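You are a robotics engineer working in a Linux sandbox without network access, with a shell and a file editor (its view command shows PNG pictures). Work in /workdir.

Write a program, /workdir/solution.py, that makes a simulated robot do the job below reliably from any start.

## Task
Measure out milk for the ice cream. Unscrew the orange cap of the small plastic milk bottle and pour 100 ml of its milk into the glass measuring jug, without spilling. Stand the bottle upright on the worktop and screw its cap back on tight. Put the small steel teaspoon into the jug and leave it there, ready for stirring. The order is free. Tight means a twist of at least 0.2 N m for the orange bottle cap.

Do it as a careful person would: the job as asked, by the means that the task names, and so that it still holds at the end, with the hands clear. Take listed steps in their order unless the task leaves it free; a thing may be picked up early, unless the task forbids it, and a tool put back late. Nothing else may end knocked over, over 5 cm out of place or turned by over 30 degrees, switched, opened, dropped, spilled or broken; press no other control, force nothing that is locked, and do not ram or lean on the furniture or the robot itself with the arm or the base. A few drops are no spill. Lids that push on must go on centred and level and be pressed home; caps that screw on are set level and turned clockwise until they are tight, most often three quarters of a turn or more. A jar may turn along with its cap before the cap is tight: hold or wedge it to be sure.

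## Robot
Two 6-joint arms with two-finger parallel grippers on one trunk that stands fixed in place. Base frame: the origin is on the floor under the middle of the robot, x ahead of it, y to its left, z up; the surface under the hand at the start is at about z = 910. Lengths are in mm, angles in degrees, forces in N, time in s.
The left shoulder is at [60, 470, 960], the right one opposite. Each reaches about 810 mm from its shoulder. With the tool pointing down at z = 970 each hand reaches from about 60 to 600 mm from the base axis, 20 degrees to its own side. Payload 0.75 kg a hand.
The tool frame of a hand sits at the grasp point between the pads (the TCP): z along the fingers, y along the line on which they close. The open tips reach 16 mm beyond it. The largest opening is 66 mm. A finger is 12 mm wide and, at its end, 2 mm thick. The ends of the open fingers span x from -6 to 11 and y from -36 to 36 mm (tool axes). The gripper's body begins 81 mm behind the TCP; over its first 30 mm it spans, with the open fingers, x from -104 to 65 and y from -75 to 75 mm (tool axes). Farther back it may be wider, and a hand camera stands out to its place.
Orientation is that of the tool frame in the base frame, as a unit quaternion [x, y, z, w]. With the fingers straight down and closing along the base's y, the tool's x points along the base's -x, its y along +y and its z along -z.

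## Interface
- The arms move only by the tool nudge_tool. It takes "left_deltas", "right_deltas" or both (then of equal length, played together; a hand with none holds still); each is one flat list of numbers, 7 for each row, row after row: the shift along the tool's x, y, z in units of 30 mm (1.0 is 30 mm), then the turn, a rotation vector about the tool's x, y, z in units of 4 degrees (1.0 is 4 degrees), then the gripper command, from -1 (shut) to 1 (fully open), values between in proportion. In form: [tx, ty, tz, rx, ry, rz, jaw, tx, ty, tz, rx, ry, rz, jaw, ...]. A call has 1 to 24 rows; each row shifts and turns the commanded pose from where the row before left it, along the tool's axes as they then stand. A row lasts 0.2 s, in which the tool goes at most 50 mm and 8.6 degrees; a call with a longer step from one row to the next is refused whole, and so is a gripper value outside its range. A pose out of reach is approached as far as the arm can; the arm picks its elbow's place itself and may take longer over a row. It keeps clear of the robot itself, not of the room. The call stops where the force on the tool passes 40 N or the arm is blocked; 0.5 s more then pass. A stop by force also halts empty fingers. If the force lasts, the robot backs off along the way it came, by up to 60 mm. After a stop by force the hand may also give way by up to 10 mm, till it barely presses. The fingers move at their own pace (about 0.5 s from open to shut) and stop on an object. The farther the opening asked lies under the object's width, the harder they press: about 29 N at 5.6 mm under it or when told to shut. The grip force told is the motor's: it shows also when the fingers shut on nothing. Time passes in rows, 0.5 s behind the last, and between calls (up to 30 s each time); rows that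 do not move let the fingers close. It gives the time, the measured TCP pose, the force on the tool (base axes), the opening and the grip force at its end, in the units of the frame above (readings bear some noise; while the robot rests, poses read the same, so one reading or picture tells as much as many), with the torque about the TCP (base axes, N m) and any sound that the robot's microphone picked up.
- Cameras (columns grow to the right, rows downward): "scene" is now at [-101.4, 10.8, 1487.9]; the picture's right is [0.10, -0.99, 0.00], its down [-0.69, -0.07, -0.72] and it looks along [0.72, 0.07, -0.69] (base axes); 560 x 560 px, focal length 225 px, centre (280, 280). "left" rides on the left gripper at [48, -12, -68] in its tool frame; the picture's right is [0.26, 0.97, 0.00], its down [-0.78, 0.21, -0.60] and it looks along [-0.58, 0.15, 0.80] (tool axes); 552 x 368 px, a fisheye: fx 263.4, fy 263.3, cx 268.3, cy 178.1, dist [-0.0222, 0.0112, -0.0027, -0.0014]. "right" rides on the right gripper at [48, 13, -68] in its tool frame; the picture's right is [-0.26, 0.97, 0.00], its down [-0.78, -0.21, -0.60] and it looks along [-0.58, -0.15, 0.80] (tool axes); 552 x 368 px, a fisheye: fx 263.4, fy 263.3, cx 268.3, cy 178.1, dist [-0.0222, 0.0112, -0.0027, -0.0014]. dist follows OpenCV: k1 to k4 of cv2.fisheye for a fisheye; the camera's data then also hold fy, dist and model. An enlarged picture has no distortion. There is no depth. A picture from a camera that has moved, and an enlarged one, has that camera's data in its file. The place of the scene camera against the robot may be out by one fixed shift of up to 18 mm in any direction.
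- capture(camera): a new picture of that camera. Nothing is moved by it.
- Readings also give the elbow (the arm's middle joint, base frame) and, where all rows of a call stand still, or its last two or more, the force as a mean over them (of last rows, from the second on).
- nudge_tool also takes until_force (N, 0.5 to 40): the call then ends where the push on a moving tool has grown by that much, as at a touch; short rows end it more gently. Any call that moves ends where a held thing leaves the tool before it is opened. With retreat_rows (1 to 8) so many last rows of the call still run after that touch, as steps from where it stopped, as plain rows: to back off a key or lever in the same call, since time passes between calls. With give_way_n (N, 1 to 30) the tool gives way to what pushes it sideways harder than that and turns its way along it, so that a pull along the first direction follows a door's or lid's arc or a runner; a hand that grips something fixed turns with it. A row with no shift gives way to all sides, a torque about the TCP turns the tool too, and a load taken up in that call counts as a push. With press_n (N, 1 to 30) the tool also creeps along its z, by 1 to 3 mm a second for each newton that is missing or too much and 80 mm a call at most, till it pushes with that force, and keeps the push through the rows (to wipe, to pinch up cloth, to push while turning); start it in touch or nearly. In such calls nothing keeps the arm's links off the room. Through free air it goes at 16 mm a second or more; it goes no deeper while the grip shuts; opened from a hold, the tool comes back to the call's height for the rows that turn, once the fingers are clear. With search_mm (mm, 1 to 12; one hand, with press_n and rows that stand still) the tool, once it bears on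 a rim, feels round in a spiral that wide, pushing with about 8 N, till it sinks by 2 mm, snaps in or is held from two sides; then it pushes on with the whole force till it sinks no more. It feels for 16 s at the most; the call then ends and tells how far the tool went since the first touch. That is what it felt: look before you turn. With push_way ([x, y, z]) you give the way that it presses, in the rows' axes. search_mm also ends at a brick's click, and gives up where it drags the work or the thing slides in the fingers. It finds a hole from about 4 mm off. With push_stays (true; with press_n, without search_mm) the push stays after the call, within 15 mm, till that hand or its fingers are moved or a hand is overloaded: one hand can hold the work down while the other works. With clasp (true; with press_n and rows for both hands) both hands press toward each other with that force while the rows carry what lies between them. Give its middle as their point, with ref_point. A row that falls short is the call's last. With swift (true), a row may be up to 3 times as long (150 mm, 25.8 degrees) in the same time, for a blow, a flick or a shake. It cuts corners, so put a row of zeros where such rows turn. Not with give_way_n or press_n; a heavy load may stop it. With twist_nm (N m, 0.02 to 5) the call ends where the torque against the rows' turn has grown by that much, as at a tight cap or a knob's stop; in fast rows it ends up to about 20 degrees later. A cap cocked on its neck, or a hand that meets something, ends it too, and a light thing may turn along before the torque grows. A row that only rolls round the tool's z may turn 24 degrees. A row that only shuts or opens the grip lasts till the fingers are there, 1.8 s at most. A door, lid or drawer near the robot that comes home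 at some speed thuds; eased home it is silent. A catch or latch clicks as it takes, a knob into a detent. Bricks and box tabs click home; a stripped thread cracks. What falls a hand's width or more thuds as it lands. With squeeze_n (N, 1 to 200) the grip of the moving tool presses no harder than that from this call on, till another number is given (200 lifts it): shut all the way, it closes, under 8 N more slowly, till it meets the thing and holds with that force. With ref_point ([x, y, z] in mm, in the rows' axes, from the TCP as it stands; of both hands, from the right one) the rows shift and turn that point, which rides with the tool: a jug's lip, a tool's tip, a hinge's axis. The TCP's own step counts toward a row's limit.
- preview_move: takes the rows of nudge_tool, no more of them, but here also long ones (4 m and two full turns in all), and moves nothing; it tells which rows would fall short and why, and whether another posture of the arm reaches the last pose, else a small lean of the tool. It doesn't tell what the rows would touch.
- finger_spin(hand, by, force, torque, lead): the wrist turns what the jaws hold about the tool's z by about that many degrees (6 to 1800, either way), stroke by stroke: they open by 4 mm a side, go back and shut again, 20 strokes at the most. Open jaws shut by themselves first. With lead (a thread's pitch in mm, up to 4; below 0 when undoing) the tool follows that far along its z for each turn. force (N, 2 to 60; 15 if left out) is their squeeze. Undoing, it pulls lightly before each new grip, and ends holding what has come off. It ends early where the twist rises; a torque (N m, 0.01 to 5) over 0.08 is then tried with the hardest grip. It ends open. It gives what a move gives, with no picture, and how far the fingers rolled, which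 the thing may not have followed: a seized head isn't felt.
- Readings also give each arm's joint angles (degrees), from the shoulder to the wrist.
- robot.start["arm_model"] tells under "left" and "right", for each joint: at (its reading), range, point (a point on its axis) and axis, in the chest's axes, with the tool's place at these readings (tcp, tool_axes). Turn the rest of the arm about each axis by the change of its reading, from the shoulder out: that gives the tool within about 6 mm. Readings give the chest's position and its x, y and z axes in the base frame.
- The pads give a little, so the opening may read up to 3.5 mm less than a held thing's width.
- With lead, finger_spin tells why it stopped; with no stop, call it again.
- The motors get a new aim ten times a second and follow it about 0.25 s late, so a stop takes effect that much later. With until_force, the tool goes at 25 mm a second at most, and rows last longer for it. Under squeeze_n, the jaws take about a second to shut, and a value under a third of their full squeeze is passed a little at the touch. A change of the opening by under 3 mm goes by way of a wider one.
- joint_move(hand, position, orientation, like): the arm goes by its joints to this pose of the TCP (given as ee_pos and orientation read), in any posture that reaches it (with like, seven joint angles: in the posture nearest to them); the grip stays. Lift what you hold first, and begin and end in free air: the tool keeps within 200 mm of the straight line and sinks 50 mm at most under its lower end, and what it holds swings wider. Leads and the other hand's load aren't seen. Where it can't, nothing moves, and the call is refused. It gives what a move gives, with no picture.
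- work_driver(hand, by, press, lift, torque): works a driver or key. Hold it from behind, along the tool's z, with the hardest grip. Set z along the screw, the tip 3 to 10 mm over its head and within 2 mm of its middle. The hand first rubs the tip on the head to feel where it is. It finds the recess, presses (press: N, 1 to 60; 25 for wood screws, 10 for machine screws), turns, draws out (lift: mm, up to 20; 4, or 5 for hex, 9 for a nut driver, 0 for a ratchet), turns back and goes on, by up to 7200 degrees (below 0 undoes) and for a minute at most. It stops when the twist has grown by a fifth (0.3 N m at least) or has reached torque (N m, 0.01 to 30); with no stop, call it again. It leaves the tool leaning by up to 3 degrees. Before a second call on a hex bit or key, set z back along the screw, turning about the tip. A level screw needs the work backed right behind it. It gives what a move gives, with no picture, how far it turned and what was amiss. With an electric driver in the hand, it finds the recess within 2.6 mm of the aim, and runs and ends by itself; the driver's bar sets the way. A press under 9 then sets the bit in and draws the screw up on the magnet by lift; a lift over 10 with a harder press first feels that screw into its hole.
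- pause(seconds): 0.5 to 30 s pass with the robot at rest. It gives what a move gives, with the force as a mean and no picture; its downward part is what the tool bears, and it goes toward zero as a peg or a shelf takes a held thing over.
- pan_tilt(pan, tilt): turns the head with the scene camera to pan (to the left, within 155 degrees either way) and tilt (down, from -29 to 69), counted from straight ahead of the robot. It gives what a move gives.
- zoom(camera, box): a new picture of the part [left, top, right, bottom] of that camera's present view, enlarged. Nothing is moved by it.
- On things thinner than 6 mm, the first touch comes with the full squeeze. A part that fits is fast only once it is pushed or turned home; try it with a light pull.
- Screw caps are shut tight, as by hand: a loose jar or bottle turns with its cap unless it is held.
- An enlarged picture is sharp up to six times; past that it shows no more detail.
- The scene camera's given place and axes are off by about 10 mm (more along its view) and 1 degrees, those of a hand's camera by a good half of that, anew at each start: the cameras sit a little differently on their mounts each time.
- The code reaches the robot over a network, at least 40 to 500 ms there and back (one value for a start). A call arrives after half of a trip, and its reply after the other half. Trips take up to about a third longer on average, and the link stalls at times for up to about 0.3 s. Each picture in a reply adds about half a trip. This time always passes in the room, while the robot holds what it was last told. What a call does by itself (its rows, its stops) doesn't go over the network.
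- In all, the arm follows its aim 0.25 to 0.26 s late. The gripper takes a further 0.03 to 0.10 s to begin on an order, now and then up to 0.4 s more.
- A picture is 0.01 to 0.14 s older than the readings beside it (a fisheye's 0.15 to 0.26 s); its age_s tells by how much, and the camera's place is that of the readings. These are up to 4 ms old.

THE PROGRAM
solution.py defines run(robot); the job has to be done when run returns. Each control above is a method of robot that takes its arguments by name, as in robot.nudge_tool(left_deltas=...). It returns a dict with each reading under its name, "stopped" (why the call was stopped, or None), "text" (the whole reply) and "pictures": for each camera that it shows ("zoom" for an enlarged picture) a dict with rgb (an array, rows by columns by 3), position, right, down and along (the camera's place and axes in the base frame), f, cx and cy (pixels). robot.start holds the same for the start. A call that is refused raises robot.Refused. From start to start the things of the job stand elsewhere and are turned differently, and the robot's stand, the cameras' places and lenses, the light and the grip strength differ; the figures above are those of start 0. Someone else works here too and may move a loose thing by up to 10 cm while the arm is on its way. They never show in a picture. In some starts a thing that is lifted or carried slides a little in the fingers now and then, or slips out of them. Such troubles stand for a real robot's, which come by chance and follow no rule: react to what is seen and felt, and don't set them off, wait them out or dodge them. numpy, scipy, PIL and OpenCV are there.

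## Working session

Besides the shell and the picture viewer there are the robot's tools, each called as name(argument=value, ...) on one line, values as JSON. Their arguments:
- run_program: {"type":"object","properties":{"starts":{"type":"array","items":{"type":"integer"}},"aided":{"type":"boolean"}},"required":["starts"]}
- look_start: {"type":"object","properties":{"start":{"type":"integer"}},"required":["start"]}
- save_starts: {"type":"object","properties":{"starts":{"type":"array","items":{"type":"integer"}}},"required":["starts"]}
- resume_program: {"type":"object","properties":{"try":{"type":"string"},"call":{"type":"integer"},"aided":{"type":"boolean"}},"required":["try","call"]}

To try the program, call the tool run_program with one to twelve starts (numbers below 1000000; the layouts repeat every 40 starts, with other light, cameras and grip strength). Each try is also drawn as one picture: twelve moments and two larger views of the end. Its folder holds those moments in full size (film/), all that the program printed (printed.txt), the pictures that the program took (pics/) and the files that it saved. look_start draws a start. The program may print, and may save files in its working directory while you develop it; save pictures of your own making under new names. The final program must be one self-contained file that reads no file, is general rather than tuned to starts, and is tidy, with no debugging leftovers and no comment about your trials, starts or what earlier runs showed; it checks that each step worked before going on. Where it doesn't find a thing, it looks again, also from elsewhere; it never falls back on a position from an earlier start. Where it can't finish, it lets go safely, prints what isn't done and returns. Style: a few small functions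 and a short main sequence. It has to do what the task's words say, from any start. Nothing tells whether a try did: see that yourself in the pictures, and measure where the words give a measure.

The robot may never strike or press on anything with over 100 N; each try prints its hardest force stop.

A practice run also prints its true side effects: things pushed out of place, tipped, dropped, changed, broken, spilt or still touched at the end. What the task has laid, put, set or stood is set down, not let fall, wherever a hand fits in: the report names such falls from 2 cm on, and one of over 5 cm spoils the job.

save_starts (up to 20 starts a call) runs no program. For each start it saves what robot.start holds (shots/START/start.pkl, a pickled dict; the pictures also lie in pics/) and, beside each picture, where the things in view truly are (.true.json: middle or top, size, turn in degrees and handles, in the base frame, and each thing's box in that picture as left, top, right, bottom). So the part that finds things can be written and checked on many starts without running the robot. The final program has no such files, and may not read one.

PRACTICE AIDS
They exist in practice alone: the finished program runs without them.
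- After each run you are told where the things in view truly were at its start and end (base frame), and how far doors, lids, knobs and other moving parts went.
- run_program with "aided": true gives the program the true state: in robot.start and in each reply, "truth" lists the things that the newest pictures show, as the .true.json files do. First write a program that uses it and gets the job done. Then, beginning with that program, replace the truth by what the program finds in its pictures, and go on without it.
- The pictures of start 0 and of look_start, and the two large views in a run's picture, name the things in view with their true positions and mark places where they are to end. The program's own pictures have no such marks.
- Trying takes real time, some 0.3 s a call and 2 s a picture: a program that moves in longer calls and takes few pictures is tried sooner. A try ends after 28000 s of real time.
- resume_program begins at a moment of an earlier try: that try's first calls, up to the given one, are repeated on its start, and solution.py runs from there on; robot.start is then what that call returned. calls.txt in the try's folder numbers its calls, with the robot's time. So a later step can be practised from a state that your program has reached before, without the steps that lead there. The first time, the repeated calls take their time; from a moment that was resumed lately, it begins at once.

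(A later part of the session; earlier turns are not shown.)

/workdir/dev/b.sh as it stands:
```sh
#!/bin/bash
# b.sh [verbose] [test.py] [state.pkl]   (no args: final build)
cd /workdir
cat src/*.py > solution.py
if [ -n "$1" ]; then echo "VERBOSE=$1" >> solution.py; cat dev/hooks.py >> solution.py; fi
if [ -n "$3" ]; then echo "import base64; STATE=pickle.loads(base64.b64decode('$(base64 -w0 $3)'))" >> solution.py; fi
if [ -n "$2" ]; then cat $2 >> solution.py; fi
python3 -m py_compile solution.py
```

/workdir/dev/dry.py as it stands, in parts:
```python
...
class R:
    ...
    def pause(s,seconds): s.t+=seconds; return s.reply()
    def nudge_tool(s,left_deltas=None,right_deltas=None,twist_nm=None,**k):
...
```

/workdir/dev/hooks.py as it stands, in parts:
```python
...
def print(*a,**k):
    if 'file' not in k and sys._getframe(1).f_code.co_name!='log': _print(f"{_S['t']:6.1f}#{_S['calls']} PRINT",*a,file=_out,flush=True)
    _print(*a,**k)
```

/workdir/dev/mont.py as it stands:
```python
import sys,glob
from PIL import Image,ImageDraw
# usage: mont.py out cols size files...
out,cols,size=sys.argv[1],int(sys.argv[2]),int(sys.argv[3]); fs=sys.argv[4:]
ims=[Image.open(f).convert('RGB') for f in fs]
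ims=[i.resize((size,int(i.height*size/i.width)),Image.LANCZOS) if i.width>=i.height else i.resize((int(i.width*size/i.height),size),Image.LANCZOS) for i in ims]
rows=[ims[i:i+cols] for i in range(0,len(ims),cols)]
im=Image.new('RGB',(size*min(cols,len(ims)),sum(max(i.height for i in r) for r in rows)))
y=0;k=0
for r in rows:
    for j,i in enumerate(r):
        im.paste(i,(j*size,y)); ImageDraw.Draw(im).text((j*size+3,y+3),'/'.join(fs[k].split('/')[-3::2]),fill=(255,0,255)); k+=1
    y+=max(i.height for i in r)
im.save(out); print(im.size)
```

```bash
cd /workdir/runs/051_start146 && grep -v -E " (l|r) p=|TEXT|slack" log.txt | cut -c1-190 | sed -n '1,400p' | awk '{print}' | tail -n 150
```

```text
   1.4#19 find jug 0.73 [596.  -67.4 910. ] r[ 0.   0.  11.5] 
  26.2#21 find jug 0.61 [609.2 -54.2 908.5] r[ 0.2  0.3 15. ] 
  26.2#22 find jug 0.73 [596.1 -67.5 910. ] r[ 0.   0.  11.6] 
  32.9#25 find teaspoon 0.86 [398.4 235.8 904.5] r[  -0.1    0.1 -102.3] 
  35.9#27 find teaspoon 0.79 [395.8 233.9 905. ] r[  -0.2    0.  -102.7] 
  43.0#33 l touch True [1.3 0.9 0.1]
  45.2#35 l grip -1 7.4
  61.6#45 l touch True [ 0.7 -3.7 -0.1]
  63.0#46 l grip -0.2 26.4
  70.6#50 find jug 0.73 [596.1 -67.5 910. ] r[ 0.  -0.  11.6] 
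  70.6#51 find bottle 0.7 [ 409.4 -208.3  905. ] r[ 0.5  0.7 -0.1] 
  70.6#52 find teaspoon 0 None 
  70.6#55 find teaspoon 0.8 [352.7  -5.4 913.7] r[ 0.2 -0.6 18. ] 
  70.6#56 find jug 0.73 [596.  -67.4 910. ] r[ 0.   0.  11.5] 
  70.6#56 jug floor change 0.0
  84.6#58 find jug 0.62 [ 625.5 -103.5  890.1] r[-9.9 -1.8  8.5] 
  84.6#59 find jug 0.73 [596.1 -67.5 910. ] r[ 0.   0.  11.6] 
  90.5#62 find teaspoon 0.74 [358.7  26.6 916.7] r[ 0.  -0.3 16.6] 
  93.5#64 find teaspoon 0 None 
  93.5#64 PRINT Trying again, as the hand did not see the teaspoon.
 102.4#67 find jug 0.73 [596.  -67.4 910. ] r[ 0.   0.  11.7] 
 102.4#68 find bottle 0.7 [ 409.5 -208.4  904.9] r[ 0.5  0.7 -0.1] 
 102.4#69 find teaspoon 0.76 [305.4  74.1 904.3] r[-0.1  0.1 21. ] 
 102.4#70 find jug 0.73 [596.1 -67.4 910. ] r[ 0.  -0.  11.5] 
 102.4#70 jug floor change 0.0
 112.3#73 find teaspoon 0.62 [321.3  81.5 908.4] r[-0.  -0.2 22.7] 
 115.2#75 find teaspoon 0.66 [316.   80.7 901.3] r[-0.1 -0.  23.1] 
 122.2#81 l touch True [-0.6 -0.7 -0.1]
 124.4#83 l grip -1 7.3
 138.0#94 l touch True [-0.2  0.  -0.3]
 139.4#95 l grip -0.2 25.1
 147.0#99 find jug 0.73 [596.1 -67.5 910. ] r[ 0.  -0.  11.6] 
 147.0#100 find bottle 0.71 [ 409.5 -208.4  905.7] r[ 0.4  0.3 -0. ] 
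 147.0#101 find teaspoon 0.8 [352.4  -0.9 913.7] r[ 0.2 -0.6 15.4] 
 147.0#102 find jug 0.73 [596.1 -67.4 910. ] r[ 0.  -0.  11.5] 
 147.0#102 jug floor change 0.0
 157.9#105 find teaspoon 0.75 [357.8  30.4 918.2] r[ 0.  -0.3 13.5] 
 160.9#107 find teaspoon 0.6 [349.6  30.7 922. ] r[ 0.  -0.7 13.9] 
 167.8#112 r touch True [ 0.1  3.  10.4]
 170.0#114 r grip -1 7.9
 180.8#119 find jug 0.69 [596.2 -67.5 909.9] r[ 0.   0.  11.6] 
 183.4#121 fit jug_shape 0.49 [592.  -23.4 915.3] r[ 0.   0.2 10.1] d [-11.4  17.5   5.3]
 188.0#124 r grip 0 32.4
 196.7#128 find jug 0.72 [596.2 -67.5 909.9] r[ 0.  -0.  11.6] 
 196.7#128 jug floor change 0.128
 196.7#129 find jug 0.72 [596.1 -67.5 910. ] r[-0.  -0.  11.6] 
 196.7#130 find jug 0.72 [596.1 -67.5 910. ] r[-0.  -0.  11.5] 
 196.7#131 find bottle 0.68 [ 409.1 -208.4  907.8] r[-0.1 -0.6  0. ] 
 196.7#132 find bottle 0.68 [ 409.  -208.4  907.9] r[-0.1 -0.6  0. ] 
 208.9#136 find bottle 0.81 [ 409.7 -152.1  930.4] r[ 6.   0.3 -0. ] 
 210.7#138 find bottle 0.79 [ 410.2 -169.5  907.6] r[-0.1  0.5  0. ] 
 212.8#140 find bottle 0.77 [ 406.5 -170.9  906.5] r[-0.2  0.9 -0. ] 
 216.2#144 find bottle 0.78 [ 408.9 -169.8  909.4] r[-0.3  0.8 -0.4] 
 219.4#148 find bottle 0.71 [ 409.1 -171.1  909.9] r[-0.2  0.5 -0.4] 
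 225.7#153 r grip -1 58.6
 225.7#154 fit held_bottle_shape 0.75 [ 410.  -171.   907.9] r[-0.  -0.5 18.4] d [-3.3 -1.4 -7.1]
 225.7#154 r seat True 58.6 (array([ 4.1,  0.1, 67.4]), array([0. , 0.5, 0. ])) 
 228.1#156 fit held_bottle_shape 0.74 [ 410.  -173.   939.5] r[ 0.6 -0.9 17.9] d [-0.   0.1 -0.1]
 228.1#156 r seat True 58.6 (array([ 4.1,  0.1, 67.4]), array([-0. ,  0.6,  0. ])) 
 231.3#158 fit held_bottle_shape 0.66 [ 408.3 -173.2 1048.8] r[ 0.7 -0.8 18.1] d [-0.1  0.  -1.1]
 231.3#158 r seat True 58.6 (array([ 4.2,  0. , 67.5]), array([-0. ,  0.5,  0. ])) 
 236.7#160 fit held_bottle_shape 0.59 [ 347.1  173.1 1032.3] r[-1.4  0.8 43.9] d [-0.1 -0.1 -0.2]
 236.7#160 r seat True 58.6 (array([ 4.3, -0. , 67.7]), array([0. , 0.5, 0. ])) 
 246.4#169 r touch True [-2.5  0.2 -8.8]
 247.7#170 r grip 1 65.9
 256.3#175 find bottle 0.68 [379.4 145.3 908.1] r[ 0.4 -0.3  0. ] 
 262.6#177 find bottle 0.73 [381.  140.6 907.3] r[ 1.4 -1.3 -0.4] 
 262.6#178 find bottle 0.71 [368.8 136.6 904.1] r[-0.1  1.   0. ] 
 265.9#180 find bottle 0.81 [349.5 171.5 903.6] r[-0.5  0.5  0. ] 
 267.4#182 find bottle 0.82 [348.2 172.9 909.1] r[-0.3  0.5  0. ] 
 269.4#184 find bottle 0.8 [346.4 170.2 909. ] r[-0.4  0.6  0.1] 
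 272.6#188 find bottle 0.74 [347.6 169.1 910. ] r[-0.2  0.4  0.1] 
 275.8#192 find bottle 0.64 [346.3 168.3 907.9] r[-0.2  0.6  0. ] 
 282.2#197 r grip -1 58.6
 282.2#198 fit held_bottle_shape 0.6 [346.9 168.5 910. ] r[ 0.1 -0.1 43.8] d [-3.1 -2.5 -7. ]
 282.2#198 r seat True 58.6 (array([ 4.1, -0.2, 67.3]), array([ 0.2,  0.1, -0.1])) 
 282.2#198 PRINT Trying again, as the bottle was moved.
 284.4#199 r grip 1 65.7
 301.5#207 find jug 0.72 [596.1 -67.4 910. ] r[ 0.  -0.  11.5] 
 301.5#208 find bottle 0.7 [367.7 136.8 905.3] r[ 0.1  0.5 -0.2] 
 307.8#211 find bottle 0.69 [370.3 143.6 910. ] r[0.  0.9 0.1] 
 313.8#213 find bottle 0.73 [370.7 141.7 909. ] r[ 1.1 -0.1  0.1] 
 313.8#214 find bottle 0.72 [367.8 136.8 905.1] r[ 0.   0.5 -0.2] 
 325.5#219 find bottle 0.81 [348.7 171.6 912.4] r[-0.1  0.1 -0.2] 
 327.0#221 find bottle 0.81 [348.  171.3 909.7] r[-0.4  0.4 -0.2] 
 329.3#223 find bottle 0.81 [346.3 168.6 910.1] r[-0.4  0.4 -0.1] 
 332.6#227 find bottle 0.74 [347.  168.  910.2] r[-0.4  0.4 -0.2] 
 335.7#231 find bottle 0.67 [346.2 166.9 909. ] r[-0.3  0.5 -0.2] 
 341.7#236 r grip -1 58.6
 341.7#237 fit held_bottle_shape 0.62 [347.  166.7 908.9] r[ 0.   0.  43.5] d [-2.7 -2.3 -6.1]
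 341.7#237 r seat True 58.6 (array([ 3.6, -0.2, 67.7]), array([ 0.1, -0.1, -0. ])) 
 348.8#240 fit cap_shape 0.89 [369.6 145.8 910.9] r[-0.   0.   0.2] d [-2.1  4.3  0.9]
 350.4#242 fit cap_shape 0.89 [369.4 145.3 912.7] r[0.  0.  0.2] d [-0.2 -0.5  1.8]
 353.0#245 fit cap_shape 1.0 [370.1 145.5 912.6] r[0.  0.  0.2] d [ 0.7  0.3 -0.1]
 355.0#246 l grip -1 39.2
 355.0#247 fit held_cap_shape 1.0 [369.8 145.4 912.4] r[0.  0.  0.2] d [ 0.6 -0.6  0.8]
 355.0#247 l capseat 39.2 [0.5 0.1 6.9] 
 368.1#250 twist None 162.0 [0.3 0.2 0.1]
 369.7#251 PRINT Trying again, as the cap did not come off.
 371.1#252 l grip 1 66.0
 376.1#255 r grip 1 66.0
 393.5#262 find jug 0.72 [596.1 -67.4 910. ] r[ 0.  -0.  11.6] 
 393.5#263 find bottle 0.69 [360.4 135.3 911. ] r[-0.7  2.3 -0. ] 
 399.7#266 find bottle 0.66 [370.2 147.  914.3] r[-0.   1.8  0.1] 
 406.2#268 find bottle 0.67 [372.5 146.6 909.8] r[1.6 0.4 0. ] 
 406.2#269 find bottle 0.71 [360.6 135.3 918.6] r[ 0.3 -1.3  0. ] 
 418.2#274 find bottle 0.81 [350.9 171.6 911.9] r[ 0.9 -1.  -0. ] 
 419.6#276 find bottle 0.81 [350.9 171.5 910.2] r[ 0.7 -0.7 -0. ] 
 421.7#278 find bottle 0.78 [348.6 168.9 908.8] r[-0.1 -0.1  0. ] 
 425.1#282 find bottle 0.71 [347.6 168.  908.2] r[-0.4  0.5  0. ] 
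 428.8#286 find bottle 0.69 [346.7 167.6 908.2] r[-0.5  0.7  0.1] 
 435.0#291 r grip -1 58.6
 435.0#292 fit held_bottle_shape 0.61 [347.8 168.9 911.1] r[-0.  -0.5 43.9] d [-2.4 -2.4 -6.9]
 435.0#292 r seat True 58.6 (array([ 4. , -0.2, 64.8]), array([0.2, 0.4, 0. ])) 
 442.5#295 fit cap_shape 0.97 [373.  147.  910.1] r[ 0.   0.  -0.1] d [-1.8  2.8  0.1]
 444.3#297 fit cap_shape 0.97 [372.9 147.2 911.7] r[ 0.   0.  -0.1] d [-0.1  0.2  1.6]
 446.9#300 fit cap_shape 0.95 [373.1 147.4 912.2] r[ 0.  -0.  -0.1] d [0.2 0.2 0.5]
 448.9#301 l grip -1 39.3
 448.9#302 fit held_cap_shape 0.93 [373.1 147.4 911.6] r[ 0.  -0.  -0.1] d [ 0.  -0.  -0.5]
 448.9#302 l capseat 39.3 [0.2 0.2 7.9] 
 454.8#303 STOPPED stopped in row 22 (left hand): the held thing left the tool; the commanded pose is now the measured one
 454.8#303 PRINT Trying again, as the left hand lost its hold.
 456.4#304 l grip 1 65.8
 461.3#307 r grip 1 66.1
 477.8#314 find jug 0.72 [596.2 -67.4 910. ] r[ 0.  -0.  11.5] 
 477.8#315 find bottle 0.68 [351.1 120.8 910.2] r[-0.7  2.3  0.1] 
 483.7#318 find bottle 0.63 [364.2 132.2 910.6] r[0.6 1.5 0.1] 
 489.7#320 find bottle 0.64 [367.6 129.4 910. ] r[ 1.3 -0.1  0. ] 
 489.7#321 find bottle 0.69 [351.1 121.  910.2] r[-0.6  2.3  0.1] 
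 501.7#326 find bottle 0.78 [342.6 156.8 913.7] r[ 1.2 -1.1  0. ] 
 503.2#328 find bottle 0.8 [341.6 156.5 909.8] r[ 0.7 -0.8  0.1] 
 505.4#330 find bottle 0.76 [340.6 153.4 909.7] r[-0.  -0.3  0. ] 
 508.6#334 find bottle 0.72 [340.2 151.9 908.8] r[-0.4  0.4 -0. ] 
 511.8#338 find bottle 0.7 [339.4 151.9 911.9] r[-0.1  0.5 -0.1] 
 518.0#343 r grip -1 58.6
 518.0#344 fit held_bottle_shape 0.59 [339.6 151.4 908.9] r[-0.1 -0.2 44. ] d [-3.  -3.1 -7.1]
 518.0#344 r seat True 58.6 (array([ 4.5, -0.1, 66.9]), array([0.1, 0.1, 0. ])) 
 525.2#347 fit cap_shape 0.95 [365.5 128.9 910.5] r[ 0.  0. -0.] d [-1.8  2.   0.5]
 526.8#349 fit cap_shape 0.97 [365.8 129.3 910.7] r[ 0.  0. -0.] d [0.3 0.3 0.2]
 529.4#352 fit cap_shape 0.87 [365.9 129.6 911.2] r[ 0.  0. -0.] d [0.1 0.3 0.5]
 531.6#355 fit cap_shape 1.0 [366.1 129.2 909.9] r[ 0.  0. -0.] d [ 0.2 -0.4 -1.3]
 533.7#358 fit cap_shape 0.92 [365.8 129.3 911.4] r[ 0.  0. -0.] d [-0.3  0.2  1.6]
 535.7#359 l grip -1 39.4
 535.7#360 fit held_cap_shape 0.98 [366.  129.8 910.6] r[ 0.  0. -0.] d [0.1 0.5 0.1]
 535.7#360 l capseat 39.4 [-0.2  0.   1.5] 
 541.3#361 STOPPED stopped in row 21 (left hand): the held thing left the tool; the commanded pose is now the measured one
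 541.3#361 PRINT Giving up, as the left hand lost its hold.
 542.9#362 l grip 1 65.2
 547.8#365 r grip 1 66.1
 564.5#371 PRINT Not done: pour the milk.
```

View /workdir/runs/051_start146/film.png

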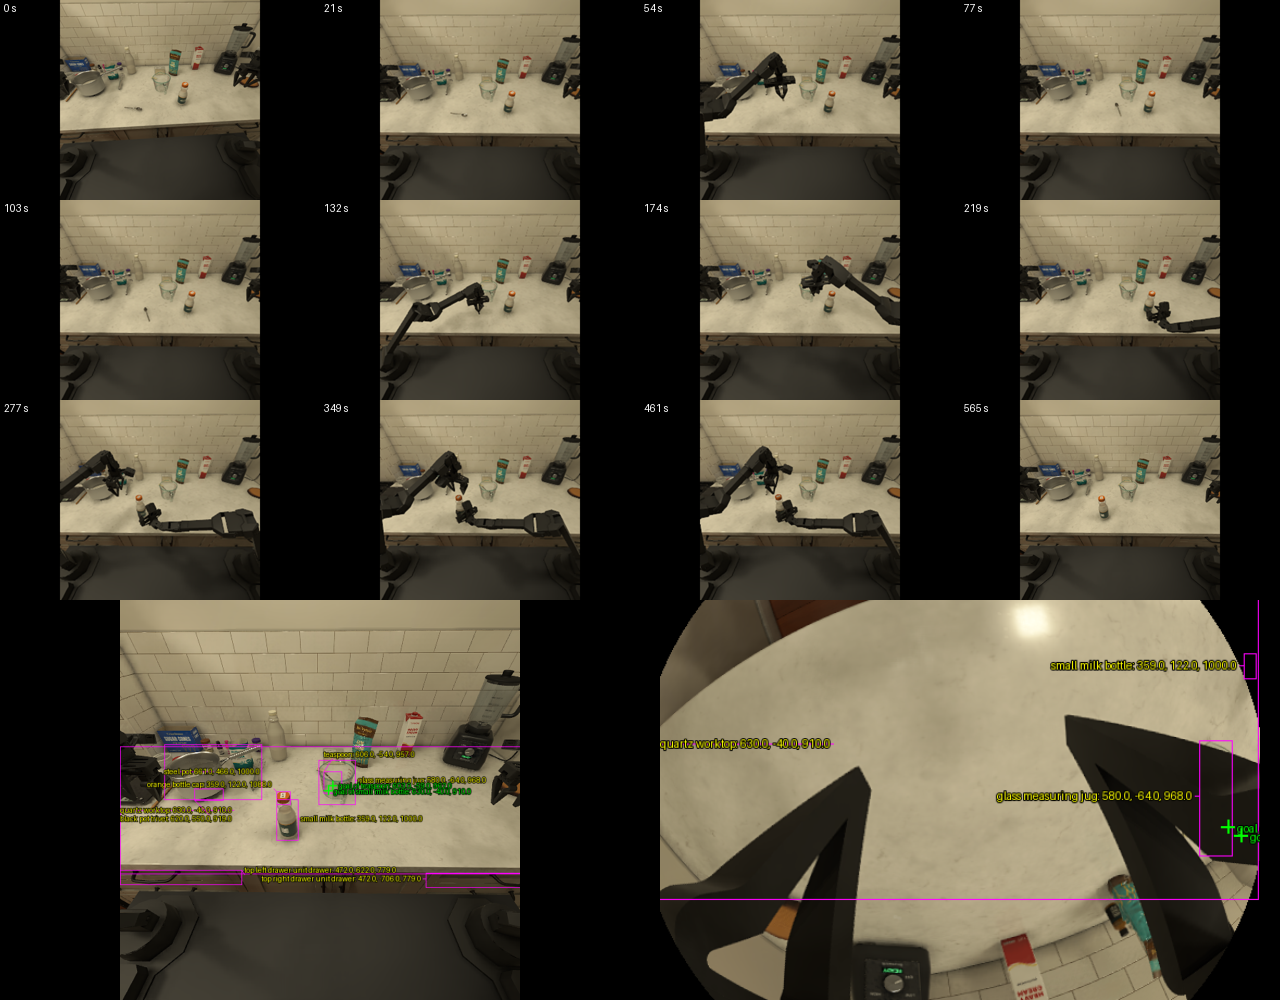

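```bash
cd /workdir/runs/051_start146 && awk '$1+0>345 && $1+0<378' log.txt | cut -c1-220; echo; awk '$1+0>446 && $1+0<462' log.txt | cut -c1-220; echo; awk '$1+0>533 && $1+0<545' log.txt | cut -c1-220; echo; for r in ../051_start*; do grep -A1 "twist None" $r/log.txt | head -2 | cut -c1-200; grep -B4 "twist None" $r/log.txt | head -1 | cut -c1-200; done
```

```text
 348.8#239 l p=[ 373.3  141.3 1138.4] dp=[ 1.6 -0.3  6.4] dR=[-0.3 -0.8  0.1] q=[  48   25   39   -2  114 -158] F=[2.3, -3.2, -3.1] M=[-0.21, -0.28, 0.03] w=66.0
 348.8#240 fit cap_shape 0.89 [369.6 145.8 910.9] r[-0.   0.   0.2] d [-2.1  4.3  0.9]
 350.4#241 l p=[ 370.8  146.7 1118.1] dp=[1.2 0.9 1.2] dR=[ 0.1 -0.4 -0.1] q=[  47   21   50   -2  108 -158] F=[17.6, -20.6, 13.8] M=[0.27, 0.32, 0.03] w=66.0
 350.4#242 fit cap_shape 0.89 [369.4 145.3 912.7] r[0.  0.  0.2] d [-0.2 -0.5  1.8]
 352.2#243 l p=[ 370.9  147.4 1095.4] dp=[1.5 2.1 0.6] dR=[0.3 0.  0. ] q=[  47   20   57   -2  103 -158] F=[17.7, -19.3, 10.6] M=[0.27, 0.31, 0.0] w=66.0
 353.0#244 l p=[ 369.5  145.5 1094.3] dp=[ 0.1  0.2 -0.5] dR=[-0.1  0.   0. ] q=[  47   20   58   -1  102 -158] F=[17.1, -17.6, 10.5] M=[0.37, 0.26, 0.01] w=66.0
 353.0#245 fit cap_shape 1.0 [370.1 145.5 912.6] r[0.  0.  0.2] d [ 0.7  0.3 -0.1]
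 355.0#246 l grip -1 39.2
 355.0#247 fit held_cap_shape 1.0 [369.8 145.4 912.4] r[0.  0.  0.2] d [ 0.6 -0.6  0.8]
 355.0#247 l capseat 39.2 [0.5 0.1 6.9] 
 368.1#250 l p=[ 370.1  147.1 1103.8] dp=[0.4 1.7 5.2] dR=[-0.4 -0.2  0.3] q=[ 47  20  55  -1 104 162] F=[18.0, -18.4, 10.8] M=[0.31, 0.2, 0.05] w=39.2
 368.1#250 twist None 162.0 [0.3 0.2 0.1]
 369.7#251 l p=[ 372.   145.5 1102.8] dp=[ 2.3  0.1 -7.8] dR=[0.9 0.8 0.6] q=[ 47  22  52  -1 107 162] F=[-17.2, 19.6, -15.3] M=[-0.31, -0.21, -0.05] w=39.2
 369.7#251 PRINT Trying again, as the cap did not come off.
 371.1#252 l grip 1 66.0
 373.7#253 l p=[ 373.4  143.6 1130.9] dp=[ 2.5 -2.3 -8. ] dR=[0.7 0.5 0.1] q=[ 47  27  38  -1 117 162] F=[-18.6, 18.4, -16.9] M=[-0.42, -0.29, -0.03] w=66.0
 374.7#254 l p=[ 359.6  157.4 1156.2] dp=[-0.8  0.4  0.1] dR=[0.2 0.1 0.1] q=[ 47  24  38  -1 119 162] F=[18.3, -18.6, 14.8] M=[-0.36, -0.26, -0.07] w=66.0
 376.1#255 r grip 1 66.0

 446.1#298 l p=[ 373.6  147.9 1093.7] dp=[0.7 0.8 0. ] dR=[ 0.1 -0.3 -0.1] q=[  47   19   57   -2  103 -158] F=[17.3, -18.6, 11.6] M=[0.35, 0.21, 0.02] w=66.0
 446.9#299 l p=[ 372.9  147.9 1094.6] dp=[-0.   0.7  1. ] dR=[0.2 0.2 0.2] q=[  47   20   57   -1  103 -157] F=[-14.0, 15.2, -11.6] M=[-0.17, -0.27, -0.01] w=66.0
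 446.9#300 fit cap_shape 0.95 [373.1 147.4 912.2] r[ 0.  -0.  -0.1] d [0.2 0.2 0.5]
 448.9#301 l grip -1 39.3
 448.9#302 fit held_cap_shape 0.93 [373.1 147.4 911.6] r[ 0.  -0.  -0.1] d [ 0.  -0.  -0.5]
 448.9#302 l capseat 39.3 [0.2 0.2 7.9] 
 454.8#303 STOPPED stopped in row 22 (left hand): the held thing left the tool; the commanded pose is now the measured one
 454.8#303 PRINT Trying again, as the left hand lost its hold.
 456.4#304 l grip 1 65.8
 459.0#305 l p=[ 375.8  157.  1136.3] dp=[-1.5  1.6  0.5] dR=[-0.3 -0.5 -0. ] q=[ 46  21  47  -2 111 -41] F=[-16.6, 16.7, -16.0] M=[-0.38, -0.25, -0.01] w=65.8
 459.8#306 l p=[ 374.8  158.3 1154.6] dp=[ 0.5 -0.  -0.5] dR=[-0.2 -0.1  0. ] q=[ 46  23  38  -2 117 -41] F=[-17.1, 16.6, -18.2] M=[-0.18, -0.31, 0.1] w=65.8
 461.3#307 r grip 1 66.1

 533.7#357 l p=[ 366.   129.2 1088.1] dp=[-0.1  0.1 -3.8] dR=[ 0.4  0.3 -0. ] q=[  49   21   55   -2  104 -157] F=[-0.5, -1.4, 5.0] M=[-0.1, -0.2, -0.03] w=65.8
 533.7#358 fit cap_shape 0.92 [365.8 129.3 911.4] r[ 0.  0. -0.] d [-0.3  0.2  1.6]
 535.7#359 l grip -1 39.4
 535.7#360 fit held_cap_shape 0.98 [366.  129.8 910.6] r[ 0.  0. -0.] d [0.1 0.5 0.1]
 535.7#360 l capseat 39.4 [-0.2  0.   1.5] 
 541.3#361 STOPPED stopped in row 21 (left hand): the held thing left the tool; the commanded pose is now the measured one
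 541.3#361 PRINT Giving up, as the left hand lost its hold.
 542.9#362 l grip 1 65.2

 230.0#136 twist None 157.0 [ 0.  -0.1 -0. ]
 231.7#137 l p=[ 362.1  143.3 1112.1] dp=[ 1.5 -0.2  2.3] dR=[ 0.  -0.1  0.4] q=[ 48  20  53   2 108 157] F=[-16.0, 17.1, -14.6] M=[-0.29, -0.27, 0.02] w=39.3
 215.9#132 l grip -1 39.3
 215.8#136 twist None -162.0 [-0.3  0.1 -0.1]
 217.6#137 r p=[ 356.5 -122.6 1109.3] dp=[-1.7  0.2  3.5] dR=[ 0.2 -0.3  0.4] q=[  50   22   50   -2  106 -163] F=[-15.2, -16.9, -14.0] M=[0.41, -0.25, -0.01] w=39.0
 201.7#132 r grip -1 39.0
 190.7#137 twist None 160.0 [0.2 0.  0. ]
 192.1#138 l p=[ 358.6  144.6 1115.5] dp=[ 2.1 -0.7  1.3] dR=[-0.1  0.2  0.2] q=[ 48  20  53  -2 107 160] F=[-15.3, 17.2, -15.1] M=[-0.2, -0.34, 0.02] w=39.1
 177.4#133 l grip -1 39.3
 368.1#250 twist None 162.0 [0.3 0.2 0.1]
 369.7#251 l p=[ 372.   145.5 1102.8] dp=[ 2.3  0.1 -7.8] dR=[0.9 0.8 0.6] q=[ 47  22  52  -1 107 162] F=[-17.2, 19.6, -15.3] M=[-0.31, -0.21, -0.05] w=39.2
 355.0#246 l grip -1 39.2
 283.1#207 twist None 159.0 [-0.1 -0.   0. ]
 284.5#208 l p=[ 369.   128.5 1110.8] dp=[-0.3  1.4  0.9] dR=[ 0.3 -0.3  0.4] q=[ 49  24  47   4 111 159] F=[-15.8, 18.9, -15.7] M=[-0.23, -0.17, -0.01] w=39.5
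 270.5#203 l grip -1 39.5
 201.7#134 twist None 162.0 [0.4 0.2 0. ]
 203.2#135 l p=[ 373.5  131.6 1113.4] dp=[1.5 1.1 0.1] dR=[0.2 0.2 0.3] q=[ 48  26  44   1 111 162] F=[-16.4, 19.7, -15.1] M=[-0.35, -0.15, -0.08] w=38.9
 188.1#130 l grip -1 38.8
 196.5#134 twist None -158.0 [-0.1  0.1 -0. ]
 198.0#135 r p=[ 356.2 -128.4 1110.4] dp=[-0.4  0.5 -0.2] dR=[-0.2  0.  -0. ] q=[  50   22   50   -2  109 -158] F=[-13.4, -17.9, -13.8] M=[0.2, -0.3, -0.03] w=38.6
 183.1#130 r grip -1 38.6
 198.7#135 twist None -161.0 [-0.3  0.2 -0.1]
 200.4#136 r p=[ 344.8 -119.3 1107.8] dp=[-0.1 -0.7 -0.7] dR=[-0.  -0.3  0.2] q=[  51   21   52   -4  105 -161] F=[-13.1, -17.3, -13.1] M=[0.32, -0.15, 0.02] w=39.4
 185.7#131 r grip -1 39.4
```

```bash
cd /workdir/runs/051_start146 && ls | grep -v "^f[0-9]" ; sed -n '300,305p' calls.txt | cut -c1-1800; cd ..; for r in 051_start*; do echo $r; grep -B1 "twist None" $r/log.txt | head -1 | cut -c1-140;  grep -E "twist .*stop" $r/log.txt | cut -c1-100; done
```

```text
calls.txt
film
film.png
log.txt
pics
printed.txt
solution.py
300 447.4 s capture
301 448.9 s nudge_tool
302 449.3 s capture
303 454.8 s nudge_tool
304 456.4 s nudge_tool
305 459.0 s nudge_tool
051_start140
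 230.0#136 l p=[ 360.4  145.2 1099.7] dp=[-0.2  1.7  1.9] dR=[ 0.1  0.4 -0.2] q=[ 48  19  58   2 105 157] F=[8.1, -9.2, 0.5] M=[0.02, -0.07,
 478.0#236 twist stopped in row 24 (left hand): -118.0 [ 0.1  0.2 -0.4]
051_start142
 215.8#136 r p=[ 356.3 -122.7 1096.7] dp=[-2.   0.1  2.9] dR=[ 0.2 -0.3 -0.3] q=[  50   21   55   -2  103 -162] F=[4.9, 7.5, 3.6] M=[-0.29, 
 517.6#260 twist stopped in row 23 (right hand) 110.0 [-0.2  0.3  0.1]
051_start143
 190.7#137 l p=[ 356.8  147.1 1103.1] dp=[0.3 1.7 0.9] dR=[0.4 0.4 0.1] q=[ 48  19  58  -3 104 160] F=[18.3, -18.1, 10.8] M=[0.16, 0.04, 0.0
 401.3#233 twist stopped in row 23 (left hand): -111.0 [ 0.1  0.2 -0.1]
051_start146
 368.1#250 l p=[ 370.1  147.1 1103.8] dp=[0.4 1.7 5.2] dR=[-0.4 -0.2  0.3] q=[ 47  20  55  -1 104 162] F=[18.0, -18.4, 10.8] M=[0.31, 0.2, 0
051_start150
 283.1#207 l p=[ 370.4  127.3 1098.4] dp=[1.1 0.2 0.5] dR=[ 0.3 -0.3  0.2] q=[ 49  23  50   4 108 159] F=[-1.8, 3.2, 0.2] M=[-0.15, -0.02, 0
 479.7#298 twist stopped in row 23 (left hand): -114.0 [-0.1 -0.3 -0.4]
051_start161
 201.7#134 l p=[ 373.4  131.8 1102.1] dp=[1.4 1.3 0.8] dR=[0.3 0.1 0.3] q=[ 48  24  49   0 108 162] F=[-1.1, 0.7, 2.6] M=[0.39, 0.17, 0.0] w
 444.9#247 twist stopped in row 23 (left hand): -108.0 [ 0.3  0.3 -0.1]
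051_start167
 196.5#134 r p=[ 356.6 -128.1 1098.4] dp=[ 0.   0.8 -0.1] dR=[-0.4  0.1 -0.1] q=[  50   21   54   -2  106 -158] F=[1.2, 0.4, 4.4] M=[-0.1, 0
 433.4#245 twist stopped in row 23 (right hand) 115.0 [-0.3  0.4 -0.3]
051_start171
 198.7#135 r p=[ 344.8 -119.  1098.4] dp=[-0.1 -0.4  1.9] dR=[ 0.  -0.3  0. ] q=[  51   20   55   -4  103 -161] F=[13.8, 17.7, 10.7] M=[-0.3
 433.5#243 twist stopped in row 22 (right hand) 112.0 [-0.2  0.5 -0.2]
```

```bash
cd /workdir/runs/051_start146 && ls f24[5-7]* f30[0-2]* f3[56]* && python3 ../../dev/mont.py /tmp/a.png 3 520 f245_cap_shape.jpg f247_held_cap_shape.jpg f300_cap_shape.jpg f302_held_cap_shape.jpg f358_cap_shape.jpg f360_held_cap_shape.jpg
```

```text
f245_cap_shape.jpg
f245_cap_shape.pkl
f247_held_cap_shape.jpg
f247_held_cap_shape.pkl
f300_cap_shape.jpg
f300_cap_shape.pkl
f302_held_cap_shape.jpg
f302_held_cap_shape.pkl
f352_cap_shape.jpg
f352_cap_shape.pkl
f355_cap_shape.jpg
f355_cap_shape.pkl
f358_cap_shape.jpg
f358_cap_shape.pkl
f360_held_cap_shape.jpg
f360_held_cap_shape.pkl
(1560, 692)
```

View /tmp/a.png

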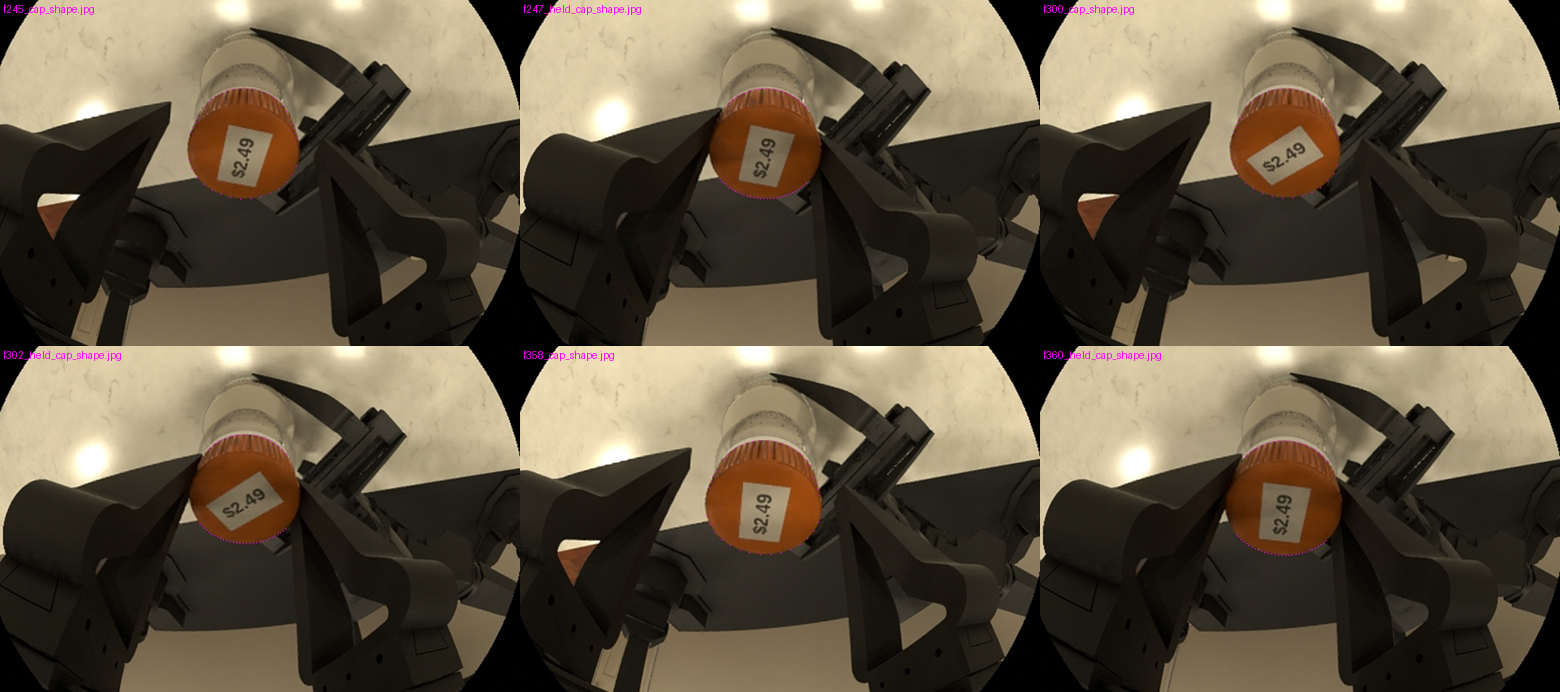

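```bash
cd /workdir && cat > dev/w1.py <<'E'

def test(robot):
    def show(r,tag):
        T={t['name']:t for t in robot.capture(camera='left').get('truth',[])}
        c,b=T.get('orange bottle cap',{}),T.get('small milk bottle',{})
        print(tag,r['left_ee_pos'],r['left_width'],r['left_moment'],'R',r['right_ee_pos'],'cap',c.get('centre'),c.get('yaw'),c.get('tilt'),'b',b.get('centre'),b.get('yaw'),b.get('tilt'),r['stopped'])
    show(robot.pause(seconds=.5),'start')
    for k in range(14):
        r=robot.nudge_tool(left_deltas=[0,0,-.6/30*(k<7),0,0,1.6*SIGN,-1]*2)
        show(r,k)
        if r['left_width']<5: break
SIGN=-1
E
dev/b.sh 0 dev/w1.py
```

```text
(no output)
```

resume_program(try="051_start146", call=302, aided=true)

```text
start 146: the program ran to its end; ended at 467 s after 30 calls; force stops 0; side effects: small milk is still touched; small milk/cap is still touched; picture: runs/052_start146/film.png
truly, at the start (base frame, mm): small milk bottle middle [414.0, -201.0, 1000.0], turned -76.0 degrees; glass measuring jug middle [580.0, -64.0, 968.0], turned 11.0 degrees; quartz worktop top [630.0, -40.0, 910.0], turned -90.0 degrees; teaspoon middle [377.0, 169.0, 917.0], turned -104.0 degrees; orange bottle cap middle [414.0, -201.0, 1085.0], turned -76.0 degrees; steel pot middle [661.0, 466.0, 1000.0], turned -64.0 degrees; black pot trivet middle [620.0, 550.0, 919.0], turned -90.0 degrees; top left drawer unit drawer middle [472.0, 622.0, 779.0], slid to 0.0 (shut 0.0, open 475.0)
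truly, at the end (base frame, mm): small milk bottle middle [370.0, 145.0, 1001.0], turned -41.0 degrees; glass measuring jug middle [580.0, -64.0, 968.0], turned 11.0 degrees; quartz worktop top [630.0, -40.0, 910.0], turned -90.0 degrees; teaspoon middle [381.0, 108.0, 917.0], turned 33.0 degrees; orange bottle cap middle [369.0, 146.0, 1094.0], turned 99.0 degrees; short whisk middle [720.0, 328.0, 937.0], turned 2.0 degrees; latex finger cot middle [766.0, 1.0, 916.0], turned -28.0 degrees
truly, parts that move: top left drawer unit drawer slides from 0 (shut) to 475 (open) mm: 0 at the start, 0 to 0 on the way, 0 at the end; left base cupboard door turns from 0 (shut) to 108 (open) degrees: 0 at the start, 0 to 0 on the way, 0 at the end
start [369.4, 143.4, 1093.8] 39.0 [-0.21, -0.13, -0.02] R [347.6, 178.0, 986.5] cap [370.0, 144.0, 1088.0] -80.0 0 b [370.0, 144.0, 1000.0] -41.0 0 None
0 [369.0, 143.6, 1094.6] 39.0 [-0.28, -0.25, -0.02] R [347.6, 178.0, 986.5] cap [370.0, 144.0, 1089.0] -68.0 0 b [370.0, 144.0, 1000.0] -41.0 0 None
1 [369.2, 143.1, 1095.1] 38.7 [-0.23, -0.19, -0.02] R [347.6, 178.0, 986.5] cap [370.0, 144.0, 1090.0] -55.0 0 b [370.0, 144.0, 1000.0] -41.0 0 None
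2 [369.6, 143.1, 1096.2] 38.7 [-0.31, -0.21, -0.06] R [347.7, 178.1, 986.5] cap [371.0, 145.0, 1091.0] -42.0 0 b [370.0, 144.0, 1000.0] -41.0 0 None
3 [369.8, 142.3, 1096.6] 38.7 [-0.29, -0.29, -0.06] R [347.7, 178.1, 986.5] cap [371.0, 145.0, 1091.0] -30.0 0 b [370.0, 144.0, 1000.0] -41.0 0 None
4 [369.8, 142.3, 1096.7] 38.7 [-0.02, 0.11, -0.03] R [347.7, 178.1, 986.5] cap [371.0, 145.0, 1091.0] -17.0 1 b [370.0, 144.0, 1000.0] -41.0 0 None
5 [369.6, 142.1, 1097.6] 38.7 [0.17, 0.13, -0.06] R [347.6, 178.2, 986.6] cap [370.0, 145.0, 1092.0] -4.0 1 b [370.0, 144.0, 1000.0] -41.0 0 None
6 [369.4, 142.0, 1099.3] 38.7 [-0.26, -0.34, -0.04] R [347.6, 178.3, 986.6] cap [369.0, 145.0, 1093.0] 9.0 1 b [370.0, 144.0, 1000.0] -41.0 0 None
7 [369.6, 142.1, 1099.4] 38.7 [-0.22, -0.27, -0.03] R [347.3, 178.4, 986.9] cap [369.0, 146.0, 1094.0] 21.0 1 b [370.0, 144.0, 1000.0] -41.0 0 None
8 [370.1, 142.6, 1099.5] 38.7 [-0.19, -0.29, -0.06] R [347.4, 178.4, 986.9] cap [369.0, 146.0, 1094.0] 35.0 1 b [370.0, 144.0, 1000.0] -41.0 0 None
9 [370.0, 142.5, 1099.8] 38.7 [-0.36, -0.24, -0.07] R [347.2, 178.5, 986.9] cap [369.0, 146.0, 1094.0] 47.0 1 b [370.0, 145.0, 1001.0] -41.0 1 None
10 [370.2, 142.7, 1099.7] 38.7 [0.25, 0.17, 0.0] R [347.2, 178.5, 986.9] cap [369.0, 146.0, 1094.0] 60.0 1 b [370.0, 145.0, 1000.0] -41.0 1 None
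11 [370.5, 143.1, 1100.0] 38.7 [-0.4, -0.28, -0.06] R [347.0, 178.7, 987.0] cap [369.0, 146.0, 1094.0] 73.0 1 b [370.0, 145.0, 1001.0] -41.0 1 None
12 [371.3, 143.0, 1098.7] 38.7 [-0.33, -0.27, -0.01] R [347.3, 178.5, 986.8] cap [369.0, 146.0, 1093.0] 86.0 0 b [370.0, 145.0, 1000.0] -41.0 0 None
13 [371.3, 143.3, 1099.2] 38.7 [0.0, -0.14, 0.02] R [347.1, 178.7, 986.9] cap [369.0, 145.0, 1094.0] 99.0 0 b [370.0, 145.0, 1001.0] -41.0 1 None
```

```bash
cd /workdir && cat > dev/w1.py <<'E'

def test(robot):
    def show(r,tag):
        T={t['name']:t for t in robot.capture(camera='left').get('truth',[])}
        c,b=T.get('orange bottle cap',{}),T.get('small milk bottle',{})
        print(tag,r['left_ee_pos'],r['left_width'],'R',r['right_ee_pos'],'cap',c.get('centre'),c.get('yaw'),c.get('tilt'),'b',b.get('centre'),b.get('yaw'),b.get('tilt'),r['stopped'])
    r=robot.nudge_tool(left_deltas=[0,0,0,0,0,-1.6,-1]*24); show(r,'flat')
    r=robot.nudge_tool(left_deltas=[0,0,-1/30,0,0,-1.6,-1]*12+[0,0,0,0,0,-1.6,-1]*12); show(r,'rise')
    for k in range(3):
        r=robot.nudge_tool(left_deltas=[0,0,-1/30,0,0,0,-1]*8); show(r,'up')
E
dev/b.sh 0 dev/w1.py; cd runs/051_start146; ls film; ls pics | tail -30 | tr '\n' ' '
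```

```text
00_0s.png
01_21s.png
02_54s.png
03_77s.png
04_103s.png
05_132s.png
06_174s.png
07_219s.png
08_277s.png
09_349s.png
10_461s.png
11_565s.png
360_left.json 360_left.png 363_left.json 363_left.png 364_zoom.json 364_zoom.png 369_right.json 369_right.png 371_right.json 371_right.png 373_right.json 373_right.png 377_right.json 377_right.png 381_right.json 381_right.png 388_right.json 388_right.png 391_left.json 391_left.png 393_left.json 393_left.png 396_left.json 396_left.png 399_left.json 399_left.png 402_left.json 402_left.png 404_left.json 404_left.png 
```

resume_program(try="051_start146", call=302, aided=true)

```text
start 146: the program ran to its end; ended at 467 s after 10 calls; force stops 0; side effects: small milk is still touched; small milk/cap is still touched; picture: runs/053_start146/film.png
truly, at the start (base frame, mm): small milk bottle middle [414.0, -201.0, 1000.0], turned -76.0 degrees; glass measuring jug middle [580.0, -64.0, 968.0], turned 11.0 degrees; quartz worktop top [630.0, -40.0, 910.0], turned -90.0 degrees; teaspoon middle [377.0, 169.0, 917.0], turned -104.0 degrees; orange bottle cap middle [414.0, -201.0, 1085.0], turned -76.0 degrees; steel pot middle [661.0, 466.0, 1000.0], turned -64.0 degrees; black pot trivet middle [620.0, 550.0, 919.0], turned -90.0 degrees; top left drawer unit drawer middle [472.0, 622.0, 779.0], slid to 0.0 (shut 0.0, open 475.0)
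truly, at the end (base frame, mm): small milk bottle middle [370.0, 144.0, 1000.0], turned -41.0 degrees; glass measuring jug middle [580.0, -64.0, 968.0], turned 11.0 degrees; quartz worktop top [630.0, -40.0, 910.0], turned -90.0 degrees; teaspoon middle [381.0, 108.0, 917.0], turned 33.0 degrees; orange bottle cap middle [370.0, 143.0, 1123.0], turned -134.0 degrees; short whisk middle [720.0, 328.0, 937.0], turned 2.0 degrees; latex finger cot middle [766.0, 1.0, 916.0], turned -28.0 degrees
truly, parts that move: top left drawer unit drawer slides from 0 (shut) to 475 (open) mm: 0 at the start, 0 to 0 on the way, 0 at the end
flat [370.0, 143.1, 1093.9] 39.2 R [346.8, 178.6, 986.6] cap [368.0, 146.0, 1088.0] 73.0 0 b [369.0, 145.0, 1001.0] -41.0 1 None
rise [370.6, 144.2, 1104.5] 39.2 R [347.6, 178.1, 986.6] cap [370.0, 143.0, 1099.0] -133.0 0 b [370.0, 144.0, 1000.0] -41.0 0 None
up [370.1, 143.8, 1112.5] 39.2 R [347.6, 178.2, 986.6] cap [370.0, 143.0, 1107.0] -133.0 0 b [370.0, 144.0, 1000.0] -41.0 0 None
up [369.9, 143.9, 1120.8] 39.2 R [347.6, 178.2, 986.6] cap [369.0, 143.0, 1115.0] -134.0 0 b [370.0, 144.0, 1000.0] -41.0 0 None
up [370.0, 143.6, 1128.6] 39.2 R [347.7, 178.2, 986.6] cap [370.0, 143.0, 1123.0] -134.0 0 b [370.0, 144.0, 1000.0] -41.0 0 None
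```

```bash
cd /workdir && cat > dev/w1.py <<'E'

def test(robot):
    def show(r,tag):
        T={t['name']:t for t in robot.capture(camera='left').get('truth',[])}
        c,b=T.get('orange bottle cap',{}),T.get('small milk bottle',{})
        print(tag,r['left_ee_pos'],r['left_width'],r['left_force'],r['left_moment'][2],'R',r['right_ee_pos'],'cap',c.get('centre'),c.get('yaw'),c.get('tilt'),'b',b.get('centre'),b.get('yaw'),b.get('tilt'),r['stopped'])
    for k in range(6):
        r=robot.nudge_tool(left_deltas=[0,0,.7/30,0,0,-1.6,-1]*8); show(r,'press')
        if r['left_width']<5: break
E
dev/b.sh 0 dev/w1.py
```

```text
(no output)
```

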